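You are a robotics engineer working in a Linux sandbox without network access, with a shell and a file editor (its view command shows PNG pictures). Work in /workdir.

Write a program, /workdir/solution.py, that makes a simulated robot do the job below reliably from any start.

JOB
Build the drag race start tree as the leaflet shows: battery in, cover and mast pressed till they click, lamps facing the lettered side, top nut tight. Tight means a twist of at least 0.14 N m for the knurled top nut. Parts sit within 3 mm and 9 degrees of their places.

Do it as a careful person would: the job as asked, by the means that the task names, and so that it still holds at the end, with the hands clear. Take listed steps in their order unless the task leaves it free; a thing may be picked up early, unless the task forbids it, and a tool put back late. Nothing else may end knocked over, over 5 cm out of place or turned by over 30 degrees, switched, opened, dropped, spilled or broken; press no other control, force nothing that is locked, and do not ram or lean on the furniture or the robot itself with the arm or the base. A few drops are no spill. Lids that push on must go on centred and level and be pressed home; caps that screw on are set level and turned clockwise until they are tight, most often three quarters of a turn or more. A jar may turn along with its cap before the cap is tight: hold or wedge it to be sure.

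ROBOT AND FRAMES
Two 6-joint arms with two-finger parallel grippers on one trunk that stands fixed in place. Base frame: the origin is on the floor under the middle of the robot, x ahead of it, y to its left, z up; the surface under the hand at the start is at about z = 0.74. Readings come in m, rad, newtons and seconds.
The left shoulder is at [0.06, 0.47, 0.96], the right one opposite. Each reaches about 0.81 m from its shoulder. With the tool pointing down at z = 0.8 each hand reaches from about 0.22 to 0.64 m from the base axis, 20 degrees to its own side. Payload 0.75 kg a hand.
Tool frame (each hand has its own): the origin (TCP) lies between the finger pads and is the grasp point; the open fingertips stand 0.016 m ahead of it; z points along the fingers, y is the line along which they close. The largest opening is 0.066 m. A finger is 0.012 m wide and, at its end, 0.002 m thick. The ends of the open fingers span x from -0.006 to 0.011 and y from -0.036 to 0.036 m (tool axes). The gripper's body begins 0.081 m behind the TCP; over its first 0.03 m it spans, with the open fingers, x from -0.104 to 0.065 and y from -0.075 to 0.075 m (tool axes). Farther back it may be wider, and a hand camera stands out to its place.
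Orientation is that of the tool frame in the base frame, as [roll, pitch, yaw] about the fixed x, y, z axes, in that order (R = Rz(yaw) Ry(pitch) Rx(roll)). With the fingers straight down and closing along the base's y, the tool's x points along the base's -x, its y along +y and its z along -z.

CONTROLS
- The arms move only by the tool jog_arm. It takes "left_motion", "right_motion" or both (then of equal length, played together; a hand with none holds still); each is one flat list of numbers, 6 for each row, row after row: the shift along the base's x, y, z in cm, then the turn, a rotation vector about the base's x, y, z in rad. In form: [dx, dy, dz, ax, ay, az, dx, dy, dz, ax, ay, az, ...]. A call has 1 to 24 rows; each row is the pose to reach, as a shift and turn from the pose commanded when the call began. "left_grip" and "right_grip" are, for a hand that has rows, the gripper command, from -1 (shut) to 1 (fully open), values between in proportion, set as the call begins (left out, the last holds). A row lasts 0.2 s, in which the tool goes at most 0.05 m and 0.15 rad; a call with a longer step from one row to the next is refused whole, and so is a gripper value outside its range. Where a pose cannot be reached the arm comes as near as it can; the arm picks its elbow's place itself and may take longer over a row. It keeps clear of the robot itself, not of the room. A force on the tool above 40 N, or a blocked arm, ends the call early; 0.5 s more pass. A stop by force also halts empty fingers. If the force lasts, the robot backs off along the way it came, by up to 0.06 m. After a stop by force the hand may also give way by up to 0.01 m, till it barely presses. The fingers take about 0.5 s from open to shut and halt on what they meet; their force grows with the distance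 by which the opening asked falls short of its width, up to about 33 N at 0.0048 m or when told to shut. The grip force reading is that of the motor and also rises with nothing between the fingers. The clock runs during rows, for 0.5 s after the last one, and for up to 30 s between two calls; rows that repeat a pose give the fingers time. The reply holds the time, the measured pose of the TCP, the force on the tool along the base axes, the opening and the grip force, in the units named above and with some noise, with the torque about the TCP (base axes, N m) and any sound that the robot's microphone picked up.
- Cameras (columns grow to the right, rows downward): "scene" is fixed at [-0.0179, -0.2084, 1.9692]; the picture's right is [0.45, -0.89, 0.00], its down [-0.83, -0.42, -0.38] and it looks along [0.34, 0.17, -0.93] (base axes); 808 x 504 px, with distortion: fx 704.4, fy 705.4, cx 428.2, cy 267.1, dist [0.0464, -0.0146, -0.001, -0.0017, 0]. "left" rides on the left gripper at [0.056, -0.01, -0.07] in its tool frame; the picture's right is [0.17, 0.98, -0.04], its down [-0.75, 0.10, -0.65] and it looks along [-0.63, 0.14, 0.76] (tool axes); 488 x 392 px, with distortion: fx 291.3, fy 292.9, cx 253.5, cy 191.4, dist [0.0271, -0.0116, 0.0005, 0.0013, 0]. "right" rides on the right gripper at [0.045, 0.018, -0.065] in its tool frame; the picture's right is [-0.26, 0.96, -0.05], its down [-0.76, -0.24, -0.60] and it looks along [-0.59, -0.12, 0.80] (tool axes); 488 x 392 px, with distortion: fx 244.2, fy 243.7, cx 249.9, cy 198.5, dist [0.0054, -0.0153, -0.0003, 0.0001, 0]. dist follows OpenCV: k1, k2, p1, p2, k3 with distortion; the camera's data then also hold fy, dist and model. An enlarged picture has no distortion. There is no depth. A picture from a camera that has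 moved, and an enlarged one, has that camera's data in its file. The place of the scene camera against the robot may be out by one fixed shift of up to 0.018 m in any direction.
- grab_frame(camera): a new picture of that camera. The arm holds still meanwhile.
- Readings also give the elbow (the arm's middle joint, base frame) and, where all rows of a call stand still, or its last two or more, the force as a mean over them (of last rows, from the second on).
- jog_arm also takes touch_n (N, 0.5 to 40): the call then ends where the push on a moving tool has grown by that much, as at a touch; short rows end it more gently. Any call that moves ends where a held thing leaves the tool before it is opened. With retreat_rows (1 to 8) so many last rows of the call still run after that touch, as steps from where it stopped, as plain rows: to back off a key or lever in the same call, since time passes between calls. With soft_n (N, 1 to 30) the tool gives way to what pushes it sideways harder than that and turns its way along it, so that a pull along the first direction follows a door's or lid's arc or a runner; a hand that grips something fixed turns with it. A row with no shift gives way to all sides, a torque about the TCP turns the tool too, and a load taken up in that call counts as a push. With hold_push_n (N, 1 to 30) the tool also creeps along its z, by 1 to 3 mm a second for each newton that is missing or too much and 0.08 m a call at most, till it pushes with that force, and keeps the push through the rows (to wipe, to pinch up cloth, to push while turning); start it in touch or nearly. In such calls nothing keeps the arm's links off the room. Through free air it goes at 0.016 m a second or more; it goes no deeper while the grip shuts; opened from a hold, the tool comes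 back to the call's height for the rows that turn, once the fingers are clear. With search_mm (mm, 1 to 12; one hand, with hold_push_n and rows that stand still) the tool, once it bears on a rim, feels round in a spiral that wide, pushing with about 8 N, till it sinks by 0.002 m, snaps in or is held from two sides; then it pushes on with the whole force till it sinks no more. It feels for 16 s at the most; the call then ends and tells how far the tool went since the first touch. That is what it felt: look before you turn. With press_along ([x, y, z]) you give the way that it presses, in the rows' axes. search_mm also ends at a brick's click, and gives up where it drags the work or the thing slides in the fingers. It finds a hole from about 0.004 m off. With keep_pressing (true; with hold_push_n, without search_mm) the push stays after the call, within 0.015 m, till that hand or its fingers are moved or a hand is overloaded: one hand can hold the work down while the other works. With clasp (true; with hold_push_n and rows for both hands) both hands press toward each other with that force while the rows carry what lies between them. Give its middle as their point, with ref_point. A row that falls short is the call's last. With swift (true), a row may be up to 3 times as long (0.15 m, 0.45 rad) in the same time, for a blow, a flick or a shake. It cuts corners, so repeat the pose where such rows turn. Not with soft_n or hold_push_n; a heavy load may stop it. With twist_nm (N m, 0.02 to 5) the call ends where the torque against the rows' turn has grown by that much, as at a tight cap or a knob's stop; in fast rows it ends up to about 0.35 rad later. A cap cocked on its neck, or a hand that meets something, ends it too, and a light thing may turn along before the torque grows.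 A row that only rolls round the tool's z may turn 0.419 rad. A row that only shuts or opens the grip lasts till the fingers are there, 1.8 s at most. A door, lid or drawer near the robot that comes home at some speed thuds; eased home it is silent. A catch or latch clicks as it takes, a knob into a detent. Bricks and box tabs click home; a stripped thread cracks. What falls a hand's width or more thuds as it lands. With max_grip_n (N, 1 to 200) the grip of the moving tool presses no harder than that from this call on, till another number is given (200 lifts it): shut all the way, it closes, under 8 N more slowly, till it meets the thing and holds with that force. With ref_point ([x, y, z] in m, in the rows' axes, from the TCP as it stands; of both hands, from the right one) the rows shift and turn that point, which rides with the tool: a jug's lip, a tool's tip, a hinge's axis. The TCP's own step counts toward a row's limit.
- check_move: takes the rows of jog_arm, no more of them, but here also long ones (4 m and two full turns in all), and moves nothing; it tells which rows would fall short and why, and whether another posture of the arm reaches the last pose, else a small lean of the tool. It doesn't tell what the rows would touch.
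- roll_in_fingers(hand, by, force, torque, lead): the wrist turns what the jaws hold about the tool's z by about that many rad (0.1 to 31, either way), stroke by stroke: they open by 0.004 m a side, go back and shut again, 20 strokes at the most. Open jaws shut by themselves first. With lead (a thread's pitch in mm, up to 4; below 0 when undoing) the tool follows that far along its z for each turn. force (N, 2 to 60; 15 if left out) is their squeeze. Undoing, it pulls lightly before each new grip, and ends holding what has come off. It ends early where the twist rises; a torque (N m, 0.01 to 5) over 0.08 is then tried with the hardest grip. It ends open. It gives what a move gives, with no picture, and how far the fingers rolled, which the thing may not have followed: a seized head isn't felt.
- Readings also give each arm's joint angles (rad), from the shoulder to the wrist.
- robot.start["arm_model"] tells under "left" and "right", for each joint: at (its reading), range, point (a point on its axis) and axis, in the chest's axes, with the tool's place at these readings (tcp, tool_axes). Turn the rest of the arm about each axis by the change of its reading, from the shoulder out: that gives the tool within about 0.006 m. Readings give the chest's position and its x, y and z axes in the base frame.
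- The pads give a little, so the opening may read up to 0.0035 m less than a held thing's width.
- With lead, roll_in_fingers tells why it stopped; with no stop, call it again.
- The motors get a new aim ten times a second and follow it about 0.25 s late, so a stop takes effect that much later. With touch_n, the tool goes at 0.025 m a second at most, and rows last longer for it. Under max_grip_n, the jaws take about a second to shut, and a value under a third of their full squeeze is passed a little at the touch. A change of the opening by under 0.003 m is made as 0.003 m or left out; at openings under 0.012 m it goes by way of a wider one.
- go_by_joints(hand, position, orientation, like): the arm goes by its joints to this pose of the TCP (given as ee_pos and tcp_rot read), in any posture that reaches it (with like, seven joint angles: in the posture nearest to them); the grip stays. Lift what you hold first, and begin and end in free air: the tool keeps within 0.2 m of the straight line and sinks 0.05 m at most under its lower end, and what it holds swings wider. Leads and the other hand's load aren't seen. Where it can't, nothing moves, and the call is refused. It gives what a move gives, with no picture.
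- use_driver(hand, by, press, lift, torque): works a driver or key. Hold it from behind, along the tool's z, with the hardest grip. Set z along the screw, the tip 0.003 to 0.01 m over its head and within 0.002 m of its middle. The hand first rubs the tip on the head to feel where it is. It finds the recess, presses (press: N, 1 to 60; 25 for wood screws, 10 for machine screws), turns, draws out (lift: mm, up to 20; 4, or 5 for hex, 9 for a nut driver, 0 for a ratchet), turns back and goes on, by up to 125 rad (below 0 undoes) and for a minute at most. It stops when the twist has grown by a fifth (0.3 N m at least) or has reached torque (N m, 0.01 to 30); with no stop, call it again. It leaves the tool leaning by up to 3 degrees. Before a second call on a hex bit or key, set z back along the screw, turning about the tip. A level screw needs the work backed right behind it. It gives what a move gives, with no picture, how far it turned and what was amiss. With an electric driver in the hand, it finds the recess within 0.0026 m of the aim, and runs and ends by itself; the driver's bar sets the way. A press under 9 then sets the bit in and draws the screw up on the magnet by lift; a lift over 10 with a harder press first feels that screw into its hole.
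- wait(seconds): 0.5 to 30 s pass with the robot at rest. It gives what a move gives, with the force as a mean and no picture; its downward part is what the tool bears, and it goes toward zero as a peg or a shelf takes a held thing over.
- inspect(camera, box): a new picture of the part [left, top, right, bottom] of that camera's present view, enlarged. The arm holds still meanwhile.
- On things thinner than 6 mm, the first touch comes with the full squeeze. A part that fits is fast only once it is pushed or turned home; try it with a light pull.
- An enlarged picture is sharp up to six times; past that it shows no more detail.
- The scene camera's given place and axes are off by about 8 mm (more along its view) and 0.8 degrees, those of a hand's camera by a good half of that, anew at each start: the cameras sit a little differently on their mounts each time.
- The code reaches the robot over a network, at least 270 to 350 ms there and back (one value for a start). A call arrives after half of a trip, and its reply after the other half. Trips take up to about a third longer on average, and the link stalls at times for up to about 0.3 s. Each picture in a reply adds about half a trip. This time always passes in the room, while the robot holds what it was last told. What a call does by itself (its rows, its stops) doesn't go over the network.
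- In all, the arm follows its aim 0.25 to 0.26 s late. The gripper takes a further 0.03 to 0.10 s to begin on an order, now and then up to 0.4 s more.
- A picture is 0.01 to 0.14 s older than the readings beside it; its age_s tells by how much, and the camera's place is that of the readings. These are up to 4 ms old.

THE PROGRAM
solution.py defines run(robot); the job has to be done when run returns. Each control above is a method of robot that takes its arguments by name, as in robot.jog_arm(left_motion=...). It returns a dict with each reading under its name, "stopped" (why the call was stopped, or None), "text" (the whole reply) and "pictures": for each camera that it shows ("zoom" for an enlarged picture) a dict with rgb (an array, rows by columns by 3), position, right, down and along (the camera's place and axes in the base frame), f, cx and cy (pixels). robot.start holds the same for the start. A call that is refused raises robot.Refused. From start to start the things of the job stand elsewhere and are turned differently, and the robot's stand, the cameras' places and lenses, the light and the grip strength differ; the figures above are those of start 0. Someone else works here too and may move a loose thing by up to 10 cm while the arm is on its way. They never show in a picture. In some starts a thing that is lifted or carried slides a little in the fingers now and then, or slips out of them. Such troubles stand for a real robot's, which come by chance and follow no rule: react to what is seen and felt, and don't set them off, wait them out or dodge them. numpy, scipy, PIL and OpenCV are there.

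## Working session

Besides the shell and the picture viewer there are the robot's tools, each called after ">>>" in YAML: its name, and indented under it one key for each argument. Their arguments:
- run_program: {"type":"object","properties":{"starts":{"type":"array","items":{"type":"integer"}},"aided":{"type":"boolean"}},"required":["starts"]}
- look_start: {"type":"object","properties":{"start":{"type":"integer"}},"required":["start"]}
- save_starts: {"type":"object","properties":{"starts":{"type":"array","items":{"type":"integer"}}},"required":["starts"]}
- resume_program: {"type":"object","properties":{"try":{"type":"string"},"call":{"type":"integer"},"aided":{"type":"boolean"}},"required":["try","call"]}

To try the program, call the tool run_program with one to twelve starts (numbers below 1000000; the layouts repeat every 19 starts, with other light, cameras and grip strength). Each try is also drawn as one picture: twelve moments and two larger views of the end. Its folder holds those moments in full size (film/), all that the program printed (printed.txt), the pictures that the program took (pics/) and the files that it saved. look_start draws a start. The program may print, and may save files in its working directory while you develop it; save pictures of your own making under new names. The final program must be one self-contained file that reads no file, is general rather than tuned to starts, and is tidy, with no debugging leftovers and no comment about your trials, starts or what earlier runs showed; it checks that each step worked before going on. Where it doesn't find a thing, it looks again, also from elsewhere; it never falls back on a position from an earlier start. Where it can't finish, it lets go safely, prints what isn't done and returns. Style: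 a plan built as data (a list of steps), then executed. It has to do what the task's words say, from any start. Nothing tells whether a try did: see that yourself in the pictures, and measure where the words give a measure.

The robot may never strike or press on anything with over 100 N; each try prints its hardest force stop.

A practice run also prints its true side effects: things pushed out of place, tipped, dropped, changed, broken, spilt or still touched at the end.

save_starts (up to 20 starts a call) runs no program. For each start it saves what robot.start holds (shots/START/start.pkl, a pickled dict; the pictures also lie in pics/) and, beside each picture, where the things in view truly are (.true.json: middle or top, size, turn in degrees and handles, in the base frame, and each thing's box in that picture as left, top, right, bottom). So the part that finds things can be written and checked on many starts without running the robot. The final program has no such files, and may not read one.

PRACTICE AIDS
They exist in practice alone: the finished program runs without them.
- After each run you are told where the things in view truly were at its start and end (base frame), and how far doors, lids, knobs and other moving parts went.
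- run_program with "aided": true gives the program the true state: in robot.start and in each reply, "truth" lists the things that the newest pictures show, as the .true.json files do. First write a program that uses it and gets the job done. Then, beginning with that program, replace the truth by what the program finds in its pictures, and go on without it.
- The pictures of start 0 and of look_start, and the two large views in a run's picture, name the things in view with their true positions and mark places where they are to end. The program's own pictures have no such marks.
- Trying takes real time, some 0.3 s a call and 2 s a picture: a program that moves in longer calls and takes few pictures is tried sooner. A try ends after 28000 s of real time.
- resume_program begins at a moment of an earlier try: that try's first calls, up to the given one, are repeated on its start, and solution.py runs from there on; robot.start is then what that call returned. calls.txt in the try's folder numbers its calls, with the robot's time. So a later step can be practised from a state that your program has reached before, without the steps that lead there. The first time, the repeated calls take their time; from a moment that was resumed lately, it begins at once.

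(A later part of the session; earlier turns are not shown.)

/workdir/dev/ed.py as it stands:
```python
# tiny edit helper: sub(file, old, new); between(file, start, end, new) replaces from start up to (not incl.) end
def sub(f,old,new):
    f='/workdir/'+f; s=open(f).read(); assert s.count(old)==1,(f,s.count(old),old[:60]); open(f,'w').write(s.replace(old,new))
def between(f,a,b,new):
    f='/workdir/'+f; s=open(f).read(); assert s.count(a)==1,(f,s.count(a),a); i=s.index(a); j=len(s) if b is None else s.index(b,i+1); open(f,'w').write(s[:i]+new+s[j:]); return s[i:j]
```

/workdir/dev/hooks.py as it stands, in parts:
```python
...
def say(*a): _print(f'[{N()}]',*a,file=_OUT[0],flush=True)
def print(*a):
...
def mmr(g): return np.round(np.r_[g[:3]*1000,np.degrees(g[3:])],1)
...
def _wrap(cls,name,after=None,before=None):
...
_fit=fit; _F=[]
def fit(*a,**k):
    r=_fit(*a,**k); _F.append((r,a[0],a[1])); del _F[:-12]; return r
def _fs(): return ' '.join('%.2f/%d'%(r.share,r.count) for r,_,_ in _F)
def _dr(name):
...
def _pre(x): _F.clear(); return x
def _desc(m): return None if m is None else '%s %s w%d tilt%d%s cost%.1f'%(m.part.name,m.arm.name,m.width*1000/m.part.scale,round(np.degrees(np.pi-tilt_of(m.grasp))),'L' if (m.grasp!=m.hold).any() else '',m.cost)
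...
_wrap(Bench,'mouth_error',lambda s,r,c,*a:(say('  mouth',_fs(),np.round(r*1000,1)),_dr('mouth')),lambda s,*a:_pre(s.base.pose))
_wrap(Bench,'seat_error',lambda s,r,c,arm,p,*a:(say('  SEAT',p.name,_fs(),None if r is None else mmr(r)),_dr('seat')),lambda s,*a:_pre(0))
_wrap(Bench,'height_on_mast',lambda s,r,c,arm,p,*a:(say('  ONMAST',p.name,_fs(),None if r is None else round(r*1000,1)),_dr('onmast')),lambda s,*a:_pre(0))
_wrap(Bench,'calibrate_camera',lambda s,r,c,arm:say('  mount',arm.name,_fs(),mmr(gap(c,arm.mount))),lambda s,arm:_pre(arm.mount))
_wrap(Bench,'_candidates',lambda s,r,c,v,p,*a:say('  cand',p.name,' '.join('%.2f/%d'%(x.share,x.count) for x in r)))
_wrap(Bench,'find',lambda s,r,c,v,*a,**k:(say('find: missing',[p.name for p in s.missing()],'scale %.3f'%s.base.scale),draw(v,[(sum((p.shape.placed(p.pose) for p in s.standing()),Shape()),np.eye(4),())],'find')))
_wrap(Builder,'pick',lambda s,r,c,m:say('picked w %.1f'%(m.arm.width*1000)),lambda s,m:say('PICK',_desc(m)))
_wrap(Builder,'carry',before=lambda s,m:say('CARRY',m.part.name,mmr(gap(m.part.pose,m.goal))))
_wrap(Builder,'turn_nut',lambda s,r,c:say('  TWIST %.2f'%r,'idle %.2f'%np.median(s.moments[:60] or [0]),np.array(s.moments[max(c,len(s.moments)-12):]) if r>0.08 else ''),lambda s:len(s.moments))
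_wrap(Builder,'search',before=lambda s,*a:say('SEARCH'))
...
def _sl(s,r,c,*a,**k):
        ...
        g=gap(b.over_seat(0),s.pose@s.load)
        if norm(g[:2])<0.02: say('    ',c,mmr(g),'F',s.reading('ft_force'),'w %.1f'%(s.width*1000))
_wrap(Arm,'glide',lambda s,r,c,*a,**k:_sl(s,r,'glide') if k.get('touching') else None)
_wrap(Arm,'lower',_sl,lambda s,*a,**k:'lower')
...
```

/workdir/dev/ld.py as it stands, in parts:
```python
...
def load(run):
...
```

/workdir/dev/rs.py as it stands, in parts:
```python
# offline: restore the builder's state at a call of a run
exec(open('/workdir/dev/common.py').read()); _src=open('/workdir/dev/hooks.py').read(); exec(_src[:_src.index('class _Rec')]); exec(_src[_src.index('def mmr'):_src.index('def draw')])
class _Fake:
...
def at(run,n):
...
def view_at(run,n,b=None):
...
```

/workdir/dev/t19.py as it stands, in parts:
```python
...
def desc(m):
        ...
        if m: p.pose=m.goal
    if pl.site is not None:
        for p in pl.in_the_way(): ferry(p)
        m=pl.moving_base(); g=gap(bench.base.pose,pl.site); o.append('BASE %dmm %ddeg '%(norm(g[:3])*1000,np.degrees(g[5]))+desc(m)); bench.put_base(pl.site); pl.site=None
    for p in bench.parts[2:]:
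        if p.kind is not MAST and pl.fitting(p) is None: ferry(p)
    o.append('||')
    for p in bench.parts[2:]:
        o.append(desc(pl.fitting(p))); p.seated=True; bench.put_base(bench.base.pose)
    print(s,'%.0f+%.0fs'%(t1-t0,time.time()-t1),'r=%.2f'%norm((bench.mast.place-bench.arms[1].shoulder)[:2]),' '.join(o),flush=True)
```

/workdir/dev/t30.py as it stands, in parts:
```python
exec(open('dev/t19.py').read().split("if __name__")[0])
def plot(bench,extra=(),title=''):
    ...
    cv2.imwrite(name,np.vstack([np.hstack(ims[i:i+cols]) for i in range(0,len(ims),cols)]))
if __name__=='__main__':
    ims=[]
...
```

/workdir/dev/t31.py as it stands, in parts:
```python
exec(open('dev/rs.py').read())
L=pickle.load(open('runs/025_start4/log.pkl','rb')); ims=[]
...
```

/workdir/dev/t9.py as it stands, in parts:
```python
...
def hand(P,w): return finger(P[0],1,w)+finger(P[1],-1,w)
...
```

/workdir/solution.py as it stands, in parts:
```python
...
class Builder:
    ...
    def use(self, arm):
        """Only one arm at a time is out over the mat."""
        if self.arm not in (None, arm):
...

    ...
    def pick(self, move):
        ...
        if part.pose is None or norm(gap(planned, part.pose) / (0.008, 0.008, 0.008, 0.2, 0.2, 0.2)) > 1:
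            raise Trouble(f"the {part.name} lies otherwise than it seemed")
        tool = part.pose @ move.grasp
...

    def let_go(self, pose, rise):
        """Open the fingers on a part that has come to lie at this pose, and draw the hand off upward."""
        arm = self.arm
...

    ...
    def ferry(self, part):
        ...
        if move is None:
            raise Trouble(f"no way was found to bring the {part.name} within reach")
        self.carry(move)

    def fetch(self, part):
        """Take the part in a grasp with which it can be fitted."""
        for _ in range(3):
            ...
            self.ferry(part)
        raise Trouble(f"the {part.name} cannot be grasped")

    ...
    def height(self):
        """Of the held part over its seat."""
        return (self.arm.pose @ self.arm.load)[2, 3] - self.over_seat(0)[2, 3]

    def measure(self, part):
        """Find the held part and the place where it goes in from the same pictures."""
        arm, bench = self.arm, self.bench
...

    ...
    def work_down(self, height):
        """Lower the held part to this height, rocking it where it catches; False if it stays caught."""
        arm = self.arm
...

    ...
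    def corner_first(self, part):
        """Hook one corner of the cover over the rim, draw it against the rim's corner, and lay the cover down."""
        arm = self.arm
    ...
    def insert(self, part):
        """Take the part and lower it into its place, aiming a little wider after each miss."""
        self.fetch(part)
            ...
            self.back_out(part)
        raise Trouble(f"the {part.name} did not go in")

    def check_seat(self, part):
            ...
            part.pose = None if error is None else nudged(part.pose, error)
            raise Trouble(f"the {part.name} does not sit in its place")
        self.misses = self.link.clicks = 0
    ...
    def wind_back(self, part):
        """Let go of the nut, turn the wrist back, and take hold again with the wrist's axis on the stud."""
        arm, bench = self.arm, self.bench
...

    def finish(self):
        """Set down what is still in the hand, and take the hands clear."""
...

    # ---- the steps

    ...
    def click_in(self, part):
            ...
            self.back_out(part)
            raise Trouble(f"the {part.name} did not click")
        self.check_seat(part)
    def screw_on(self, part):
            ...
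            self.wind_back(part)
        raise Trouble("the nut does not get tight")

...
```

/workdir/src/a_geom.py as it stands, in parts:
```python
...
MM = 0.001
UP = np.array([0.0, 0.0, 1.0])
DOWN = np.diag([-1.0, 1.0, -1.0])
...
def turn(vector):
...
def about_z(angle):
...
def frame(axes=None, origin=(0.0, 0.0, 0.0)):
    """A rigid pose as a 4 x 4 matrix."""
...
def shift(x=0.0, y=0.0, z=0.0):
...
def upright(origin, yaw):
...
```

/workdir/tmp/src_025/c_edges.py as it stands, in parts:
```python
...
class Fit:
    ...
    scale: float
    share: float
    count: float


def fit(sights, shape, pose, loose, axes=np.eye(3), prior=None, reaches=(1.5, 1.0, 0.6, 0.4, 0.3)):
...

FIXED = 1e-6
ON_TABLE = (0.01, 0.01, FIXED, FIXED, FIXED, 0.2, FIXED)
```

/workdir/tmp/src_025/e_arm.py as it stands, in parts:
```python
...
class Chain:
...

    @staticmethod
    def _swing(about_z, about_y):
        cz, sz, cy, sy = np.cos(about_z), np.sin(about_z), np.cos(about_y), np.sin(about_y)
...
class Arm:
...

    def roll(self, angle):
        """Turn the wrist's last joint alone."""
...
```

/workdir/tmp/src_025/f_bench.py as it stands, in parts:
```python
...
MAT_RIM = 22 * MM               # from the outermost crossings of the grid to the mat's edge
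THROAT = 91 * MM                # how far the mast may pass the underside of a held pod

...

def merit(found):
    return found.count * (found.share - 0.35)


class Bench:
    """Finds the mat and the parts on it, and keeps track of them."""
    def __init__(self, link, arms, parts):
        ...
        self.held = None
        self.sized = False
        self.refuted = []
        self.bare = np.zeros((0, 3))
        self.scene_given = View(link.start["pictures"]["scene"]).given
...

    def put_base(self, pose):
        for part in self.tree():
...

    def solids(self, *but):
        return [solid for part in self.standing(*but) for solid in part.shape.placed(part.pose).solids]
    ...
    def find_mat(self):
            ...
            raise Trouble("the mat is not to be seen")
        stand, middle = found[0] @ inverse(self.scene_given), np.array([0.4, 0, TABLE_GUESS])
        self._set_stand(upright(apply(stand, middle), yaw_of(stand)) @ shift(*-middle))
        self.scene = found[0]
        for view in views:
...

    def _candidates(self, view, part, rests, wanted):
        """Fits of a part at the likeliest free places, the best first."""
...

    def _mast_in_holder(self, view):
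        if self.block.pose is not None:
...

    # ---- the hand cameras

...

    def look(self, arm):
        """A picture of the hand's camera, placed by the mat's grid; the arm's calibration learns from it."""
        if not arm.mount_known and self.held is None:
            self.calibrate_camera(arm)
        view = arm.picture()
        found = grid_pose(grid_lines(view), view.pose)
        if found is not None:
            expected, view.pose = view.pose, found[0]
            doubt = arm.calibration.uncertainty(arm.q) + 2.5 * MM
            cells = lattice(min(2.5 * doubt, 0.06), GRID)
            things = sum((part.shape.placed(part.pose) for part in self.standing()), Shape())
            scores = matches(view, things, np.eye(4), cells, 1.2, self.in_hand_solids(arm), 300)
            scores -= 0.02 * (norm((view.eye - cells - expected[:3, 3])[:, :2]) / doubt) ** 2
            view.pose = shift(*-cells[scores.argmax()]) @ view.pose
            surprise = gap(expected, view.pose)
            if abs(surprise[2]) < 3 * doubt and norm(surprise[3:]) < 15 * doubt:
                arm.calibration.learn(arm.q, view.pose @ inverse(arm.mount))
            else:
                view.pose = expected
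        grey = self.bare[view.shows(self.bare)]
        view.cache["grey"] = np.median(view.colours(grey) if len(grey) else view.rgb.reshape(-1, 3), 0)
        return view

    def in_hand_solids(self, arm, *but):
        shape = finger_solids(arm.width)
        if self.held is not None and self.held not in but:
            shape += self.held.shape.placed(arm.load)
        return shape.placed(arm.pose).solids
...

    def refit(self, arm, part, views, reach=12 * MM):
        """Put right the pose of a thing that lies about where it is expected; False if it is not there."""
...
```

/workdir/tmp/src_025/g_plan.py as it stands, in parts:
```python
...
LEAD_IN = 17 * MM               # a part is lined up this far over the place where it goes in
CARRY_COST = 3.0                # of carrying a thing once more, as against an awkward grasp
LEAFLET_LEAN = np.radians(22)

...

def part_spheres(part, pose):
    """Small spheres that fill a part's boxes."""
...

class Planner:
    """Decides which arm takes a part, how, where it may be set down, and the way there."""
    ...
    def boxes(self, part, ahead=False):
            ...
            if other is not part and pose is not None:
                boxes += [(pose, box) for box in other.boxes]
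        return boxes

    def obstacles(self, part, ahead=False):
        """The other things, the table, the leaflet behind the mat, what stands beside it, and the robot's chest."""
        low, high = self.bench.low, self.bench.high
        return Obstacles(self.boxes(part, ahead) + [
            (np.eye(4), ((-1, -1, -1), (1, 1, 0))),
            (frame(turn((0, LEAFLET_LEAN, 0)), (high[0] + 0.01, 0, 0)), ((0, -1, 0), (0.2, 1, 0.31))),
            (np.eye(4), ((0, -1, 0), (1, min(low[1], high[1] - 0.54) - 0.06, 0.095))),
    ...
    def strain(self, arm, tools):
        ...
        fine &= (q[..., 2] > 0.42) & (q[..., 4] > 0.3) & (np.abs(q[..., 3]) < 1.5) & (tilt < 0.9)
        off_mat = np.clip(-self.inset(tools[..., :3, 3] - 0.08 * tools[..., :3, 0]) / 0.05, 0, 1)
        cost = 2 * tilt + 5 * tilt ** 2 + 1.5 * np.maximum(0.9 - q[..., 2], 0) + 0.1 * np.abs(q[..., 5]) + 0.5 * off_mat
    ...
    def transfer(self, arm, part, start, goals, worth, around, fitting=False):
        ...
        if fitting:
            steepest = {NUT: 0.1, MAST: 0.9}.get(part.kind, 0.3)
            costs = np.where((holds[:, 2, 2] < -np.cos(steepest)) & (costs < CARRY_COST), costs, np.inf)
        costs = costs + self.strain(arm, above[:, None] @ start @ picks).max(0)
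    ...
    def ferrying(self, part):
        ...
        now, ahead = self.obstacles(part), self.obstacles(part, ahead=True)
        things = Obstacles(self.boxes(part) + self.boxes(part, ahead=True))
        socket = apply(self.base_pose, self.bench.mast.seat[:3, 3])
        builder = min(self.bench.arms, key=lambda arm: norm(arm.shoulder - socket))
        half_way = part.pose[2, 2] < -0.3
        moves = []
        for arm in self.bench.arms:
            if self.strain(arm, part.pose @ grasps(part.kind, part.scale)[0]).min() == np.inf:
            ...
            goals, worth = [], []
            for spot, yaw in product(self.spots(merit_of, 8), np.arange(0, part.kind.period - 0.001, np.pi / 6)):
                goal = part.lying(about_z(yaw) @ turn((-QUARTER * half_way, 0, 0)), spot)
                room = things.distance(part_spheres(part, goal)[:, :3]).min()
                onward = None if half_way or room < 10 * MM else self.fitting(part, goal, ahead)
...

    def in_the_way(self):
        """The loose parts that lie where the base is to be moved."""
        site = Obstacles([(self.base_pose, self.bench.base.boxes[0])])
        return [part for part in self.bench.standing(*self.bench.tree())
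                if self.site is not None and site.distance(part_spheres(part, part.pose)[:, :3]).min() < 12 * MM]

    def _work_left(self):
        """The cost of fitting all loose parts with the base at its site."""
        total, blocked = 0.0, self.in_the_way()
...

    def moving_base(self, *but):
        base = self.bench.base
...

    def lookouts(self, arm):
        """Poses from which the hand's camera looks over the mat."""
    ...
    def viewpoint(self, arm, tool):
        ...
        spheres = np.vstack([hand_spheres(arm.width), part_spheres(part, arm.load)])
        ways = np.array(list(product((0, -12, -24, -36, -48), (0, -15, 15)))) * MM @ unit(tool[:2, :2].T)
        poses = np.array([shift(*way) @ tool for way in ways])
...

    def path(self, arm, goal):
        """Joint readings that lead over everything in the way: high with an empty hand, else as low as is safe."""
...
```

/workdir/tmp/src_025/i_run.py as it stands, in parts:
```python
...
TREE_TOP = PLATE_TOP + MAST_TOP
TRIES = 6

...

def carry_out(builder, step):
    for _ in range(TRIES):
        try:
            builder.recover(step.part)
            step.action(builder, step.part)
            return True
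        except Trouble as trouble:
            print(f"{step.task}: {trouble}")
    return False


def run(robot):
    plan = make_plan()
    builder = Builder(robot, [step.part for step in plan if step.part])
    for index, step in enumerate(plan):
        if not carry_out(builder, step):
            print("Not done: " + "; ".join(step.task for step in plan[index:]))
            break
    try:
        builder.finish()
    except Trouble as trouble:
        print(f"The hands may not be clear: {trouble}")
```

View /workdir/tmp/a.png

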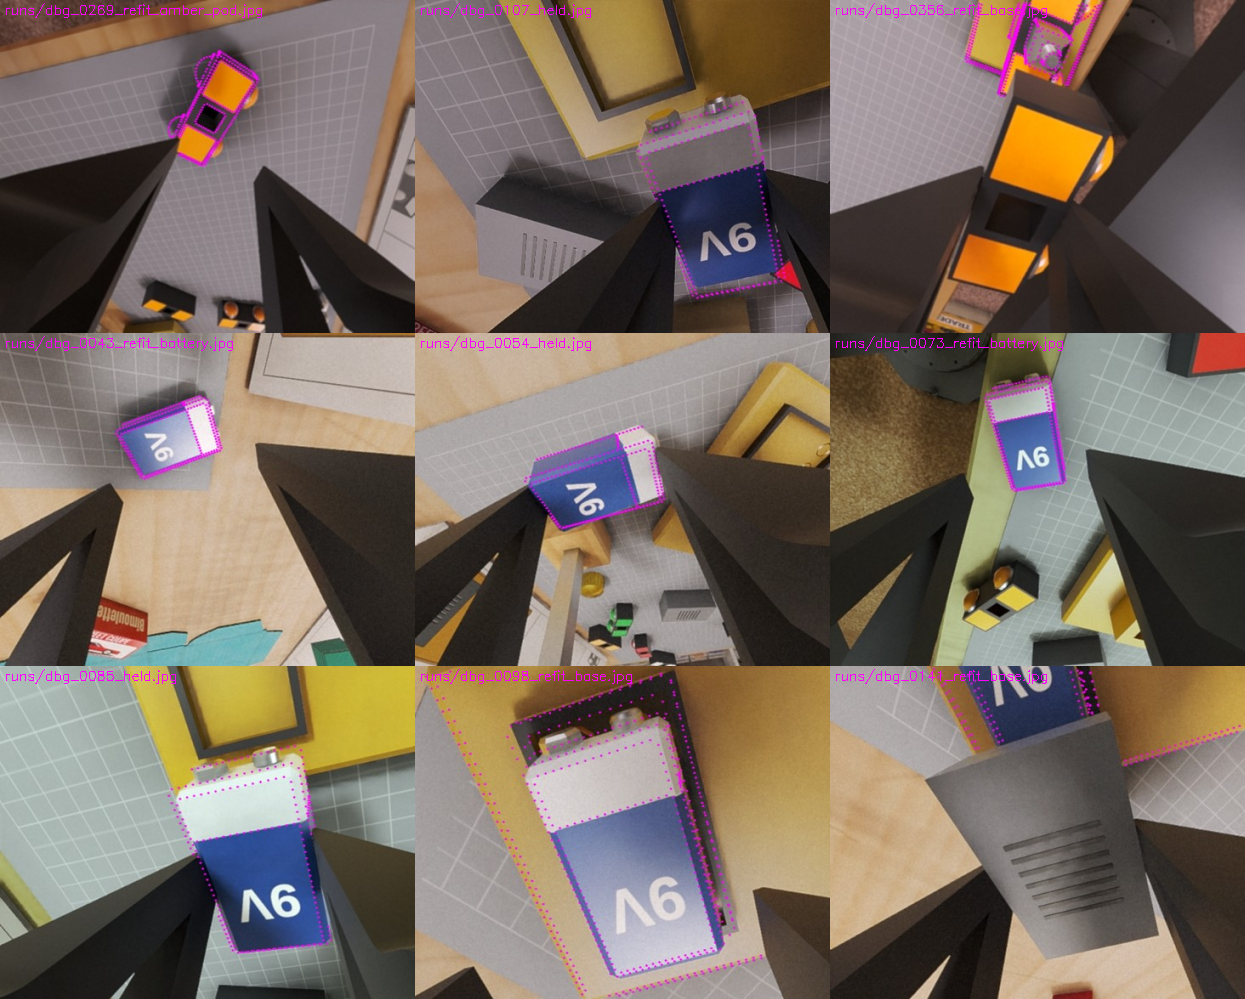

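```bash
cd /workdir && python3 - <<'EOF'
exec(open('/workdir/dev/ed.py').read())
sub('src/c_edges.py','''    share: float
    count: float

''','''    share: float      # of the edge points in view that the picture bears out
    count: float      # of the edge points in view


def merit(found):
    return found.count * (found.share - 0.35)

''')
sub('src/c_edges.py','''FIXED = 1e-6
ON_TABLE = (0.01, 0.01, FIXED, FIXED, FIXED, 0.2, FIXED)
''','''def best_fit(sights, shape, starts, loose, axes=np.eye(3), prior=None):
    """The best fit from several starts and from small hops round it, since parallel edges can mislead a single one."""
    middle = shift(*shape.rows[:, :3].mean(0))
    sizes = np.repeat([1.6 * MM, 0.06], 3)
    hops = np.diag(sizes)[loose[:6] > 0.6 * sizes] @ np.kron(np.eye(2), axes).T
    best = fit(sights, shape, starts[0], loose, axes, prior)
    for stage in range(4):
        if stage:
            starts = [nudged(best.pose @ middle, hop) @ inverse(middle) for hop in np.vstack([hops, -hops])]
        rival = max((fit(sights, shape, start, loose, axes, prior) for start in starts), key=merit)
        if rival.share > best.share + 0.03:
            best = rival
        elif stage:
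            break
    return best


FIXED = 1e-6
ON_TABLE = (0.01, 0.01, FIXED, FIXED, FIXED, 0.2, FIXED)
ANYHOW = (5 * MM, 5 * MM, 3 * MM, 0.1, 0.1, 0.1, FIXED)
''')
# Obstacles and part_spheres move in front of the bench
blk=between('src/g_plan.py','def part_spheres','class Planner','')
open('/workdir/tmp/blk.txt','w').write(blk)
sub('src/f_bench.py','''def merit(found):
    return found.count * (found.share - 0.35)


''',blk)
EOF
cat > dev/t32.py <<'EOF'
# replay the fits of recorded runs with the present code
exec(open('dev/rs.py').read()); import re
np.set_printoptions(precision=2,suppress=True,linewidth=170)
def replay(run,pat,most=1):
    L=pickle.load(open(f'runs/{run}/log.pkl','rb'))
    for l in open(f'runs/{run}/trace.txt'):
        m=re.match(r'\[(\d+)\] +(refit|held|SEAT) ([a-z ]+?) (True|False)? ?([0-9./ ]+)',l)
        if not m or not re.search(pat,l): continue
        old=max(map(float,re.findall(r'([0-9.]+)/',m[5])))
        if old>most: continue
        n=int(m[1]); ns=[k for k in (n-1,n) if L[k][0]=='inspect' and not(k<n and L[n][1]['box'][2]-L[n][1]['box'][0]>L[k][1]['box'][2]-L[k][1]['box'][0])]
        b,_=at(run,ns[0]-1); b2,_=at(run,n)
        for a,a2 in zip(b.arms,b2.arms): a.calibration=a2.calibration
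        yield n,m[2],m[3],old,b,[view_at(run,k,b) for k in ns]
if __name__=='__main__':
  for run in sys.argv[3:]:
    for n,what,name,old,b,views in replay(run,sys.argv[1],float(sys.argv[2])):
        arm,bench=b.arm,b.bench; t=time.time()
        if what=='held':
            part,tool=bench.held,arm.pose; sights,e=bench.sights(arm,views,part),tool@arm.load; loose = (3 * MM, 0.5 * MM, 2 * MM, 0.02, 0.05, 0.02, FIXED)
            f=best_fit(sights,part.shape,[e,seek(views[0], part.shape, e, 3*MM,0.05, tool[:3, [2, 0, 1]], sights[0][1])],loose,tool[:3,:3],e); g=gap(arm.load,inverse(tool)@f.pose)
        elif what=='refit':
            part=bench.base if name=='base' else b.move.part; tree=bench.tree() if part is bench.base else [part]
            shape = sum((o.shape.placed(inverse(part.pose) @ o.pose) for o in tree), Shape()); sights=bench.sights(arm,views,*tree)
            f=best_fit(sights,shape,[part.pose,seek(views[0],shape,part.pose,0.012,0.1,blockers=sights[0][1])],ON_TABLE); g=gap(part.pose,f.pose)
        else: continue
        print(run[-2:],n,what,name,old,'-> %.2f/%d'%(f.share,f.count),mmr(g),'%.1fs'%(time.time()-t))
EOF
OMP_NUM_THREADS=1 python3 dev/t32.py . 0.77 025_start0 025_start4 025_start5
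```

```text
t0 43 refit battery 0.58 -> 0.63/180 [ 0.1  0.1 -0.   0.   0.  -0.2] 0.3s
t0 54 held battery 0.26 -> 0.55/166 [-1.5  0.6  0.6  3.8  2.7 -3.4] 0.5s
t0 60 refit battery 0.69 -> 0.69/180 [-2.3  1.6 -0.  -0.   0.   0.1] 0.3s
t0 78 refit base 0.64 -> 0.64/248 [ 0.1  0.   0.  -0.   0.   0.1] 0.8s
t0 98 refit base 0.52 -> 0.59/975 [-0.2 -0.2 -0.   0.   0.   0.2] 1.3s
t0 141 refit base 0.55 -> 0.53/145 [ 0.  -0.   0.  -0.   0.  -0.2] 1.0s
t0 170 refit base 0.75 -> 0.75/248 [-0.1 -0.  -0.  -0.   0.  -0.1] 1.2s
t4 107 held battery 0.71 -> 0.87/300 [-0.3 -0.1  0.5 -0.   0.4 -0. ] 0.4s
t4 131 refit base 0.63 -> 0.63/824 [ 0.   0.1 -0.  -0.  -0.  -0.1] 1.3s
t4 177 refit base 0.65 -> 0.65/154 [-0.6 -0.2 -0.  -0.   0.   0.6] 1.1s
t4 197 refit base 0.74 -> 0.74/614 [-0.6  0.   0.  -0.  -0.  -0.7] 1.4s
t4 213 refit base 0.74 -> 0.77/238 [-0.5  0.  -0.   0.  -0.  -0.5] 1.3s
t4 229 refit base 0.67 -> 0.64/1016 [ 0.6 -0.3 -0.  -0.  -0.   0.7] 1.9s
t4 250 refit base 0.75 -> 0.74/859 [-0.1  0.6  0.  -0.  -0.   0.2] 1.8s
t4 264 refit base 0.58 -> 0.58/1274 [ 0.3 -0.2  0.   0.  -0.   0.5] 2.4s
t4 269 refit amber pod 0.62 -> 0.75/285 [ -3.3   6.2   0.   -0.    0.  -11. ] 0.6s
t4 286 refit base 0.7 -> 0.67/952 [-0.1  0.2  0.  -0.   0.  -0.3] 2.2s
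t4 304 refit base 0.6 -> 0.60/1366 [-0.2 -0.4  0.   0.  -0.  -0.6] 2.8s
t4 308 refit amber pod 0.77 -> 0.78/319 [-0.  0.  0. -0. -0.  0.] 0.4s
t4 319 refit base 0.56 -> 0.52/909 [-0.2 -0.4 -0.   0.  -0.   0.6] 2.6s
t4 339 refit base 0.6 -> 0.60/1791 [ 0.1  0.5 -0.   0.  -0.  -0.2] 3.3s
t4 356 refit base 0.51 -> 0.53/946 [ 0.2  0.5  0.  -0.  -0.  -0. ] 3.1s
t4 372 refit base 0.53 -> 0.57/1481 [ 0.1  0.   0.  -0.   0.  -0.4] 3.9s
t4 416 refit base 0.65 -> 0.65/452 [ 0.2 -0.3 -0.  -0.  -0.  -0.3] 3.4s
t4 429 refit base 0.71 -> 0.70/1190 [-0.3 -0.4 -0.  -0.  -0.  -0.2] 4.2s
t4 461 refit base 0.71 -> 0.72/747 [-0.4 -0.3 -0.  -0.  -0.  -0.2] 4.0s
t4 487 refit base 0.59 -> 0.59/1184 [-0.9 -0.9  0.   0.  -0.   0.5] 4.2s
t5 73 refit battery 0.64 -> 0.68/188 [-0.1 -0.1 -0.  -0.  -0.  -0.8] 0.3s
t5 85 held battery 0.72 -> 0.82/319 [-0.7  0.5  1.2 -2.8 -0.8 -0.5] 0.4s
t5 106 held battery 0.76 -> 0.77/319 [-2.9 -0.3  2.   0.6 -6.7  0.1] 0.4s
t5 119 refit base 0.61 -> 0.61/825 [ 0.2  0.1 -0.  -0.  -0.   0. ] 1.1s
```

```bash
cd /workdir && python3 - <<'EOF'
exec(open('/workdir/dev/ed.py').read())
F='src/f_bench.py'
sub(F,'''        self.sized = False
        self.refuted = []
''','''        self.sized = False
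        self.refuted = []      # (kind, pose) of finds that a closer look did not bear out
''')
between(F,'    def put_base(self','    def solids(','''    def whole(self, part):
        """The parts that move as one with this one, each with its pose in this one's frame."""
        return [(other, other.seat) for other in self.tree()] if part is self.base else [(part, np.eye(4))]

    def shape_of(self, part):
        return sum((other.shape.placed(pose) for other, pose in self.whole(part)), Shape())

    def put(self, part, pose):
        for other, within in self.whole(part):
            other.pose = None if pose is None else pose @ within

    def missing(self):
        return [part for part in self.parts if part.pose is None and not part.seated]

''')
sub(F,'''        stand, middle = found[0] @ inverse(self.scene_given)''','''        stand, middle = found @ inverse(self.scene_given)''')
sub(F,'self.scene = found[0]','self.scene = found')
between(F,'    def _candidates(','    @staticmethod\n    def name_pods','''    def _candidates(self, view, part, rests, wanted, effort):
        """Fits of a part at the likeliest free places, the best first."""
        others = Obstacles([TABLE] + [(other.pose, box) for other in self.standing() for box in other.boxes])
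        sights, shape = [(view, self.solids())], self.shape_of(part)
        loose = ON_TABLE if self.sized else ON_TABLE[:6] + (0.05,)
        found = []
        for rest in rests:
            period = part.kind.period if abs(rest[2, 2]) > 0.5 else 2 * np.pi
            raised = apply(rest, part.corners)[:, 2].min() > MM
            area = (self.base.place[:2] - 0.07, self.base.place[:2] + 0.07) if raised else self.area
            tried = []
            for pose in sweep(view, part.shape, rest, *area, period):
                place = apply(pose, part.middle)
                if others.distance(place) > 3 * MM and all(norm(place - other) > 0.018 for other in tried):
                    tried.append(place)
                    for flip in np.arange(0, period - 0.001, np.pi):
                        start = upright(place, flip) @ shift(*-place) @ pose
                        found.append(fit(sights, shape, start, loose, reaches=WIDE_REACHES))
                        if effort > 1 and found[-1].share < 0.7 and part.kind not in (BASE, BLOCK):
                            found.append(best_fit(sights, shape, [found[-1].pose], LEANING))
                if len(tried) > wanted + 3:
                    break
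        least = 0.4 if len(self.whole(part)) > 1 else max(0.65 - 0.05 * effort, 0.5)
        best = []
        for one in sorted(found, key=merit, reverse=True):
            if (one.share > least and one.count > 30 and others.distance(part_spheres(part, one.pose)[:, :3]).min() > -2 * MM
                    and (part.kind is POD or not part.tint or tint_at(view, part, one.pose) @ TINTS[part.tint] > 0.12)
                    and sum(kind is part.kind and norm((pose - one.pose)[:3, 3]) < 8 * MM for kind, pose in self.refuted) < 2
                    and all(norm(apply(one.pose - other.pose, part.middle)) > 0.02 for other in best)):
                best.append(one)
        return best

    def find(self, view, effort=0):
        """Look for the missing parts: upright on the table, and with more effort on any face or on the base."""
        for kind in (POD, BASE, COVER, BLOCK, BATTERY, NUT, MAST):
            wanted = [part for part in self.missing() if part.kind is kind]
            if wanted and kind is MAST and self.block.pose is not None and self._holds_mast(view, self.block.pose):
                self.mast.pose = self.block.pose @ shift(z=BLOCK_FLOOR * MM * self.block.scale)
            elif wanted and (effort or kind is not MAST):
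                self._find_kind(view, wanted, effort)

    def _find_kind(self, view, wanted, effort):
        part = wanted[0]
        rests = part.rests()[:2 if part.kind is MAST else 4 if part.kind is NUT else 6]
        found = self._candidates(view, part, rests[:1], len(wanted), effort)
        if found and not self.sized and part.kind is POD:
            self.sized = True
            for other in self.parts:
                other.resize(float(np.median([one.scale for one in found[:3]])))
            return self._find_kind(view, wanted, effort)
        if effort and part.kind not in (BASE, BLOCK) and sum(one.share > 0.8 for one in found) < len(wanted):
            if self.base.pose is not None:
                rests += [shift(z=PLATE_TOP * MM * part.scale) @ rest for rest in rests]
            found = self._candidates(view, part, rests, len(wanted), effort)
        if part.kind is BLOCK and not effort:
            found = [one for one in found if self._holds_mast(view, one.pose)]
        if found and part.kind is POD:
            self.name_pods(wanted, [(one.pose, tint_at(view, part, one.pose)) for one in found[:len(wanted)]])
        elif found:
            self.put(part, found[0].pose)

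''')
between(F,'    def _mast_in_holder(','    # ---- the hand cameras','''    def _holds_mast(self, view, holder):
        pose = holder @ shift(z=BLOCK_FLOOR * MM * self.block.scale)
        sights = [(view, self.solids() + self.block.shape.placed(holder).solids)]
        return fit(sights, self.mast.shape, pose, (MM, MM, FIXED, 0.01, 0.01, 0.02, FIXED)).share > 0.35

    def review(self, view, effort):
        """Look anew for what is missing or no longer lies where it did; what is merely hidden keeps its place."""
        doubted = [(part, part.pose) for part in self.standing(self.block, *self.tree()) if
                   fit([(view, self.solids(part))], part.shape, part.pose, ON_TABLE, reaches=WIDE_REACHES).share < 0.5]
        for part, _ in doubted:
            part.pose = None
        self.find(view)
        for part, pose in doubted:
            if part.pose is None:
                part.pose = pose
        self.find(view, effort)

''')
between(F,'    def look(self, arm):','    def in_hand_solids','''    def look(self, arm):
        """A picture of the hand's camera, placed by the mat's grid; the arm's calibration learns from it."""
        if not arm.mount_known and self.held is None:
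            self.calibrate_camera(arm)
        view = arm.picture()
        bare = self.bare[view.shows(self.bare) & ~hidden(view.eye, self.bare, self.in_hand_solids(arm), 0)]
        found = grid_pose(grid_lines(view, self.low, self.high), view.pose)
        if found is None and len(bare) > 30:
            nearest = bare[np.argsort(norm(bare - view.eye))[:150]]
            found = grid_pose(grid_lines(arm.picture(nearest), self.low, self.high), view.pose)
        if found is not None:
            expected, view.pose = view.pose, found
            doubt = arm.calibration.uncertainty(arm.q) + 2.5 * MM
            cells = lattice(min(2.5 * doubt, 0.06), GRID)
            things = sum((part.shape.placed(part.pose) for part in self.standing()), Shape())
            scores = matches(view, things, np.eye(4), cells, 1.2, self.in_hand_solids(arm), 300)
            scores -= 0.02 * (norm((view.eye - cells - expected[:3, 3])[:, :2]) / doubt) ** 2
            view.pose = shift(*-cells[scores.argmax()]) @ view.pose
            surprise = gap(expected, view.pose)
            if abs(surprise[2]) < 3 * doubt and norm(surprise[3:]) < 15 * doubt:
                arm.calibration.learn(arm.q, view.pose @ inverse(arm.mount))
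            else:
                view.pose = expected
        view.cache["grey"] = np.median(view.colours(bare) if len(bare) else view.rgb.reshape(-1, 3), 0)
        return view

''')
between(F,'    def refit(self',None,'''    def refit(self, arm, part, views):
        """Put right the pose of a thing that lies about where it is expected; it is forgotten if it is not there."""
        members = [other for other, _ in self.whole(part)]
        shape, sights = self.shape_of(part), self.sights(arm, views, *members)
        flips = (0, np.pi) if part.kind is POD else (0,)
        starts = [upright(part.place, flip) @ shift(*-part.place) @ part.pose for flip in flips]
        for reach, swing in ((12 * MM, 0.1), (25 * MM, 0.6)):
            starts += [seek(views[0], shape, start, reach, swing, blockers=sights[0][1]) for start in starts[:len(flips)]]
            found = best_fit(sights, shape, starts, ON_TABLE)
            if found.share > (0.5 if part is self.base else 0.7):
                break
        if part is self.base and found.count < 40:
            return False
        if part is not self.base and found.share < 0.6:
            found = best_fit(sights, shape, [found.pose], LEANING)
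        if found.share < (0.35 if len(members) > 1 else 0.52):
            self.refuted.append((part.kind, part.pose))
            self.put(part, None)
            return False
        self.put(part, found.pose)
        if part.kind is POD:
            part.seen_tint = max(part.seen_tint, tint_at(views[0], part, part.pose, sights[0][1]), key=norm)
            pods = [pod for pod in self.standing() if pod.kind is POD and not pod.seated]
            self.name_pods(pods, [(pod.pose, pod.seen_tint) for pod in pods])
        return part.pose is not None

    def refit_held(self, arm, views):
        """Measure how the held part sits in the fingers."""
        part, tool = self.held, arm.pose
        sights, expected = self.sights(arm, views, part), tool @ arm.load
        loose = (3 * MM, 0.5 * MM, 2 * MM, 0.02, 0.05, 0.02, FIXED)
        found = best_fit(sights, part.shape, [expected], loose, tool[:3, :3], expected)
        slid = seek(views[0], part.shape, expected, 18 * MM, 0.5, tool[:3, [2, 0, 1]], sights[0][1])
        slid = best_fit(sights, part.shape, [slid], loose, tool[:3, :3])
        if slid.share > found.share + 0.08:
            found = slid
        if found.share > 0.45:
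            arm.load = inverse(tool) @ found.pose

    def mouth(self, part):
        """The tree, in the base's frame, with only those edges that lie round the place where the part goes in."""
        shape = self.shape_of(self.base)
        away = shape.rows[:, :3] - part.seat[:3, 3] - part.entry * UP
        shape.rows = shape.rows[(norm(away[:, :2]) < norm(part.corners[0, :2]) + 13 * MM) & (away[:, 2] > -25 * MM)]
        return shape

    def mouth_error(self, arm, part, views):
        """How far the place where the part goes in lies from where the tree's pose has it."""
        found = best_fit(self.sights(arm, views, *self.tree()), self.mouth(part), [self.base.pose],
                         (2 * MM, 2 * MM, 0.15 * MM, FIXED, FIXED, 0.03, FIXED), prior=self.base.pose)
        place = part.seat[:3, 3] + part.entry * UP
        return (apply(found.pose, place) - apply(self.base.pose, place)) * (found.share > 0.4)

    def find_in_seat(self, arm, part, views):
        """The pose of a part that was let go in or over its seat, or None if it is not to be seen there."""
        seat, sights = self.base.pose @ part.seat, self.sights(arm, views, part)
        loose = (2 * MM,) * 3 + (0.03,) * 3 + (FIXED,)
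        found = best_fit(sights, part.shape, [seat, shift(z=4 * MM) @ seat], loose)
        if found.share < 0.7:
            rises = np.outer(np.arange(0, part.entry + 2 * MM, MM), UP)
            caught = shift(*rises[matches(views[0], part.shape, seat, rises, 1.2, sights[0][1]).argmax()]) @ seat
            askew = seek(views[0], part.shape, shift(z=part.entry) @ seat, 15 * MM, 0.4, blockers=sights[0][1])
            other = best_fit(sights, part.shape, [caught, askew], LEANING)
            found = other if other.share > found.share + 0.1 else found
        return found.pose if found.share > 0.5 else None
''')
sub(F,'''THROAT = 91''','''TABLE = np.eye(4), ((-1, -1, -1), (1, 1, 0))
THROAT = 91''')
sub('src/c_edges.py','''ANYHOW = (5 * MM, 5 * MM, 3 * MM, 0.1, 0.1, 0.1, FIXED)
''','''LEANING = (5 * MM, 5 * MM, 2 * MM, 0.15, 0.15, 0.15, FIXED)
WIDE_REACHES = (3, 2, 1.5, 1, 0.7, 0.5)
''')

G='src/g_plan.py'
sub(G,'''            (np.eye(4), ((-1, -1, -1), (1, 1, 0))),
''','''            TABLE,
''')
sub(G,'''                boxes += [(pose, box) for box in other.boxes]
        return boxes
''','''                boxes += [(pose, box) for box in other.boxes]
        return boxes

    def track(self):
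        """The base's plate all along the way to its site."""
        base = self.bench.base
        return [(pose, base.boxes[0]) for pose in np.linspace(base.pose, self.base_pose, 1 if self.site is None else 12)]
''')
sub(G,'things = Obstacles(self.boxes(part) + self.boxes(part, ahead=True))','things = Obstacles(self.boxes(part) + self.boxes(part, ahead=True) + self.track())')
sub(G,'''        half_way = part.pose[2, 2] < -0.3
''','''        half_way = part.pose[2, 2] < -0.3
        on_side = half_way or part.kind is MAST
''')
sub(G,'''            for spot, yaw in product(self.spots(merit_of, 8), np.arange(0, part.kind.period - 0.001, np.pi / 6)):
                goal = part.lying(about_z(yaw) @ turn((-QUARTER * half_way, 0, 0)), spot)
''','''            for spot, yaw in product(self.spots(merit_of, 8), np.arange(0, 6 if on_side else part.kind.period - 0.001, np.pi / 6)):
                goal = part.lying(about_z(yaw) @ turn((-QUARTER * on_side, 0, 0)), spot)
''')
between(G,'    def in_the_way(self','    def _work_left','''    def in_the_way(self):
        """The things that the base would come too near on the way to its site."""
        track = self.track()
        here, swept = Obstacles(track[:1]), Obstacles(track)
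        things = ((part, part_spheres(part, part.pose)[:, :3]) for part in self.bench.standing(*self.bench.tree()))
        return [part for part, points in things if swept.distance(points).min() < min(18 * MM, here.distance(points).min() - MM)]

''')
between(G,'    def moving_base(','    def lookouts(','''    def sliding(self):
        """The move that slides the base to its site."""
        base, around = self.bench.base, self.obstacles(self.bench.base)
        return cheapest(self.transfer(arm, base, base.pose, self.site[None], np.zeros(1), (around, around))
                        for arm in self.bench.arms)

    def choose_site(self):
        """Set the site to the nearest place where the tree is easy to build; None if the base may stay."""
        bench, base = self.bench, self.bench.base
        self.site = None
        best = self._work_left() - SLIDE_COST, None
        builder = min(bench.arms, key=lambda arm: norm(arm.shoulder - bench.mast.place))
        ways = lattice(0.4, 0.015)
        reach = norm((apply(base.pose, bench.mast.seat[:3, 3]) + ways - builder.shoulder)[:, :2])
        inset = self.inset(apply(base.pose, base.corners) + ways[:, None]).min(1)
        sites = []
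        for way in ways[(reach > 0.33) & (reach < 0.535) & (inset > 5 * MM)]:
            self.site = shift(*way) @ base.pose
            blocked = self.in_the_way()
            if bench.block not in blocked:
                sites.append((30 * norm(way) + len(blocked), self.site))
        for cost, self.site in sorted(sites, key=lambda entry: entry[0])[:40]:
            move = self.sliding() if best[1] is None or cost < min(sites, key=lambda entry: entry[0])[0] + 0.5 else None
            if move is not None:
                best = min(best, (cost + move.cost + self._work_left(), self.site), key=lambda entry: entry[0])
        self.site = best[1]

''')
sub(G,'''CARRY_COST = 3.0 ''','''SLIDE_COST = 6.0                # of sliding the base at all
CARRY_COST = 3.0 ''')
sub(G,'''self.inset(tools[..., :3, 3] - 0.08 * tools[..., :3, 0]) / 0.05, 0, 1)''','''self.inset(tools[..., :3, 3] - (0.05 + 0.4 * tools[..., 2:3, 3]) * tools[..., :3, 0]) / 0.05, 0, 1)''')
between(G,'        ways = np.array(list(product((0, -12','    def path(','''        ways = np.array(list(product((12, 0, -12, -24, -36, -48), (0, -15, 15, -30, 30)))) * MM @ unit(tool[:2, :2].T)
        poses = np.array([shift(*way, rise) @ tool for way, rise in product(ways, (0, 20 * MM))])
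        view, seen = View(self.bench.link.start["pictures"][arm.name]), np.zeros(len(poses))
        for k, pose in enumerate(poses):
            view.pose = pose @ arm.mount
            rows = mouth.seen(view.eye, self.bench.base.pose, in_hand.placed(pose, 1.08).solids)
            seen[k] = rows[view.shows(apply(self.bench.base.pose, rows[:, :3]), 20), 9].sum()
        q = arm.calibration.joints(poses)
        seen[(q[:, 2] < 0.3) | (around.room(arm, q, spheres) < 4 * MM)] = 0
        return poses[np.argmax(seen / (seen.max() + 1) - 6 * norm((poses - tool)[:, :3, 3]))]

    def workable(self, arm, seat):
        """Whether the held part, as it now sits in the fingers, can be brought to this seat."""
        part = self.bench.held
        tools = np.array([shift(z=rise) for rise in (part.release, part.entry + 9 * MM)]) @ seat @ inverse(arm.load)
        q = arm.calibration.joints(tools)
        return (q[:, 2].min() > 0.3 and self.obstacles(part).room(arm, q, hand_spheres(arm.width)).min() > -2 * MM
                and np.pi - tilt_of(tools[0]) < STEEPEST.get(part.kind, 0.3) + 0.2)

''')
sub(G,'''            steepest = {NUT: 0.1, MAST: 0.9}.get(part.kind, 0.3)
            costs = np.where((holds[:, 2, 2] < -np.cos(steepest)) & (costs < CARRY_COST), costs, np.inf)''','''            costs = np.where((holds[:, 2, 2] < -np.cos(STEEPEST.get(part.kind, 0.3))) & (costs < CARRY_COST), costs, np.inf)''')
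sub(G,'''LEAFLET_LEAN =''','''STEEPEST = {NUT: 0.1, MAST: 0.9}    # how far the hand may lean as it puts such a part in
LEAFLET_LEAN =''')

A='src/e_arm.py'
sub(A,'''    def roll(self, angle):''','''    def drag(self, way):
        """Draw a thing that is too heavy to lift over the table, learning the force that this takes."""
        start, force = self.pose, 3 * UP + 2 * unit(way)
        for _ in range(20 + int(norm(way) / (8 * MM))):
            done = (self.pose - start)[:3, 3] @ unit(way)
            if done > norm(way) - 3 * MM:
                return
            goal = shift(*unit(way) * min(done + 12 * MM, norm(way) + 3 * MM)) @ start
            q = self.calibration.joints(goal)
            self.side = np.clip((q - self.q) / 0.005, -1, 1)
            command = self._commands(q, self.side) + self._levers(TIP) @ force / STIFFNESS
            self.send([*np.linspace(self.aim, command, 4)[1:], command])
            force[:2] += 150 * (goal - self.pose)[:2, 3]
            if norm(force) > 25:
                break
        raise Trouble("what the hand holds does not slide")

    def roll(self, angle):''')
EOF
cat > src/h_build.py <<'EOF'

# ---------------------------------------------------------------- the work

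FIRM_TWIST, TIGHT_TWIST = 0.2, 0.16      # N m on the nut: aimed at, and the least that is taken for tight


class Builder:
    """Carries out the steps. Each can be begun anew after a Trouble, once recover has emptied the hand."""

    def __init__(self, robot, parts):
        self.link = Link(robot)
        self.arms = [Arm(self.link, name) for name in ("left", "right")]
        self.bench = Bench(self.link, self.arms, parts)
        self.planner = Planner(self.bench)
        self.arm = None        # the arm that is out over the mat
        self.move = None       # the move that is under way
        self.twin = np.eye(4)  # the seat, in the base's frame, that the held part is bound for
        self.touch_up = np.zeros(3)
        self.misses = 0        # how often the present part has failed to go in
        self.moments = []      # the wrist's torque readings while it turns the nut; most are its own friction

    # ---- getting about and looking

    @staticmethod
    def parked(arm):
        side = np.sign(arm.chain.shoulder[1])
        return arm.chain.joints(frame(about_z(1.4 * side) @ DOWN, (0.1, 0.78 * side, 1.03)))

    def use(self, arm):
        """Only one arm at a time is out over the mat."""
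        if self.arm not in (None, arm):
            self.travel(self.arm.calibration.tool(self.parked(self.arm)))
        self.arm = arm

    def travel(self, goal, width=None):
        self.arm.follow(self.planner.path(self.arm, goal), width)

    def look_round(self, arm, needed, effort):
        """Look over the mat with a hand's camera, till the arm is calibrated and the needed parts are found."""
        bench = self.bench
        for pose in self.planner.lookouts(arm):
            if len(arm.calibration.samples) < 3 or needed & set(bench.missing()):
                self.use(arm)
                self.travel(pose, FULL_WIDTH)
                view = bench.look(arm)
                if bench.missing():
                    bench.find(bench.overview([view]), effort)

    def search(self, *needed):
        """Find those of the parts whose place is not known, with every camera and with growing effort."""
        needed, bench = set(needed), self.bench
        for effort in (1, 2):
            if needed & set(bench.missing()):
                self.use(None)
                bench.review(bench.overview(), effort)
                for arm in self.arms:
                    self.look_round(arm, needed, effort)
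        for part in needed & set(bench.missing()):
            raise Trouble(f"the {part.name} was not found")

    def close_look(self, *points):
        return [self.bench.look(self.arm), self.arm.picture(np.vstack(points))]

    def locate(self, part, views):
        if not self.bench.refit(self.arm, part, views):
            raise Trouble(f"the {part.name} is not to be seen where it was")

    # ---- taking and setting down

    def check_grip(self):
        if not -4 * MM < self.arm.width - self.move.width < 3 * MM:
            raise Trouble(f"the fingers do not hold the {self.move.part.name}")

    def take_hold(self, move):
        arm, part, planned = move.arm, move.part, move.part.pose
        self.use(arm)
        self.move = move
        self.travel(shift(z=hover_height(part)) @ planned @ move.grasp, move.opening)
        self.locate(part, [self.bench.look(arm)])
        if part.kind is NUT and part.pose[2, 2] > 0.9:
            part.pose = frame(planned[:3, :3], part.pose[:3, 3])
        if norm(gap(planned, part.pose) / np.repeat([8 * MM, 0.2], 3)) > 1:
            raise Trouble(f"the {part.name} lies otherwise than it seemed")
        tool = part.pose @ move.grasp
        arm.glide(shift(z=22 * MM) @ tool)
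        arm.home_in(shift(z=16 * MM) @ tool, within=0.8 * MM)
        arm.sink_to(tool[2, 3])
        arm.grip(0, rows=3)
        self.check_grip()
        arm.load = shift(*apply(inverse(arm.pose), apply(tool, TIP)) * (1, 0, 1) - TIP) @ inverse(move.hold)

    def pick(self, move):
        self.take_hold(move)
        arm, start = self.arm, self.arm.pose
        self.bench.held = move.part
        arm.glide(shift(z=30 * MM) @ start, 4 * MM)
        if arm.pose[2, 3] < start[2, 3] + 15 * MM and arm.reading("ft_force")[2] < -10:
            arm.resume()
            self.let_go(move.part.pose)
            raise Trouble(f"the {move.part.name} does not come away")

    def let_go(self, pose):
        """Open the fingers on a part that has come to lie at this pose, and draw the hand off upward."""
        arm, part = self.arm, self.move.part
        self.bench.held = None
        self.bench.put(part, pose)
        arm.press(0 * UP)
        arm.grip(max(self.move.opening, arm.width + 4 * MM), rows=2)
        arm.glide(self.planner.raised(arm, arm.pose, arm.pose[2, 3] + hover_height(part)), 6 * MM)

    def set_down(self, goal):
        """Put the held part on the mat, as level as the way it sits in the fingers allows."""
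        arm, part = self.arm, self.bench.held
        self.travel(shift(z=HOVER) @ goal @ self.move.hold)
        self.bench.refit_held(arm, [self.bench.look(arm)])
        self.check_grip()
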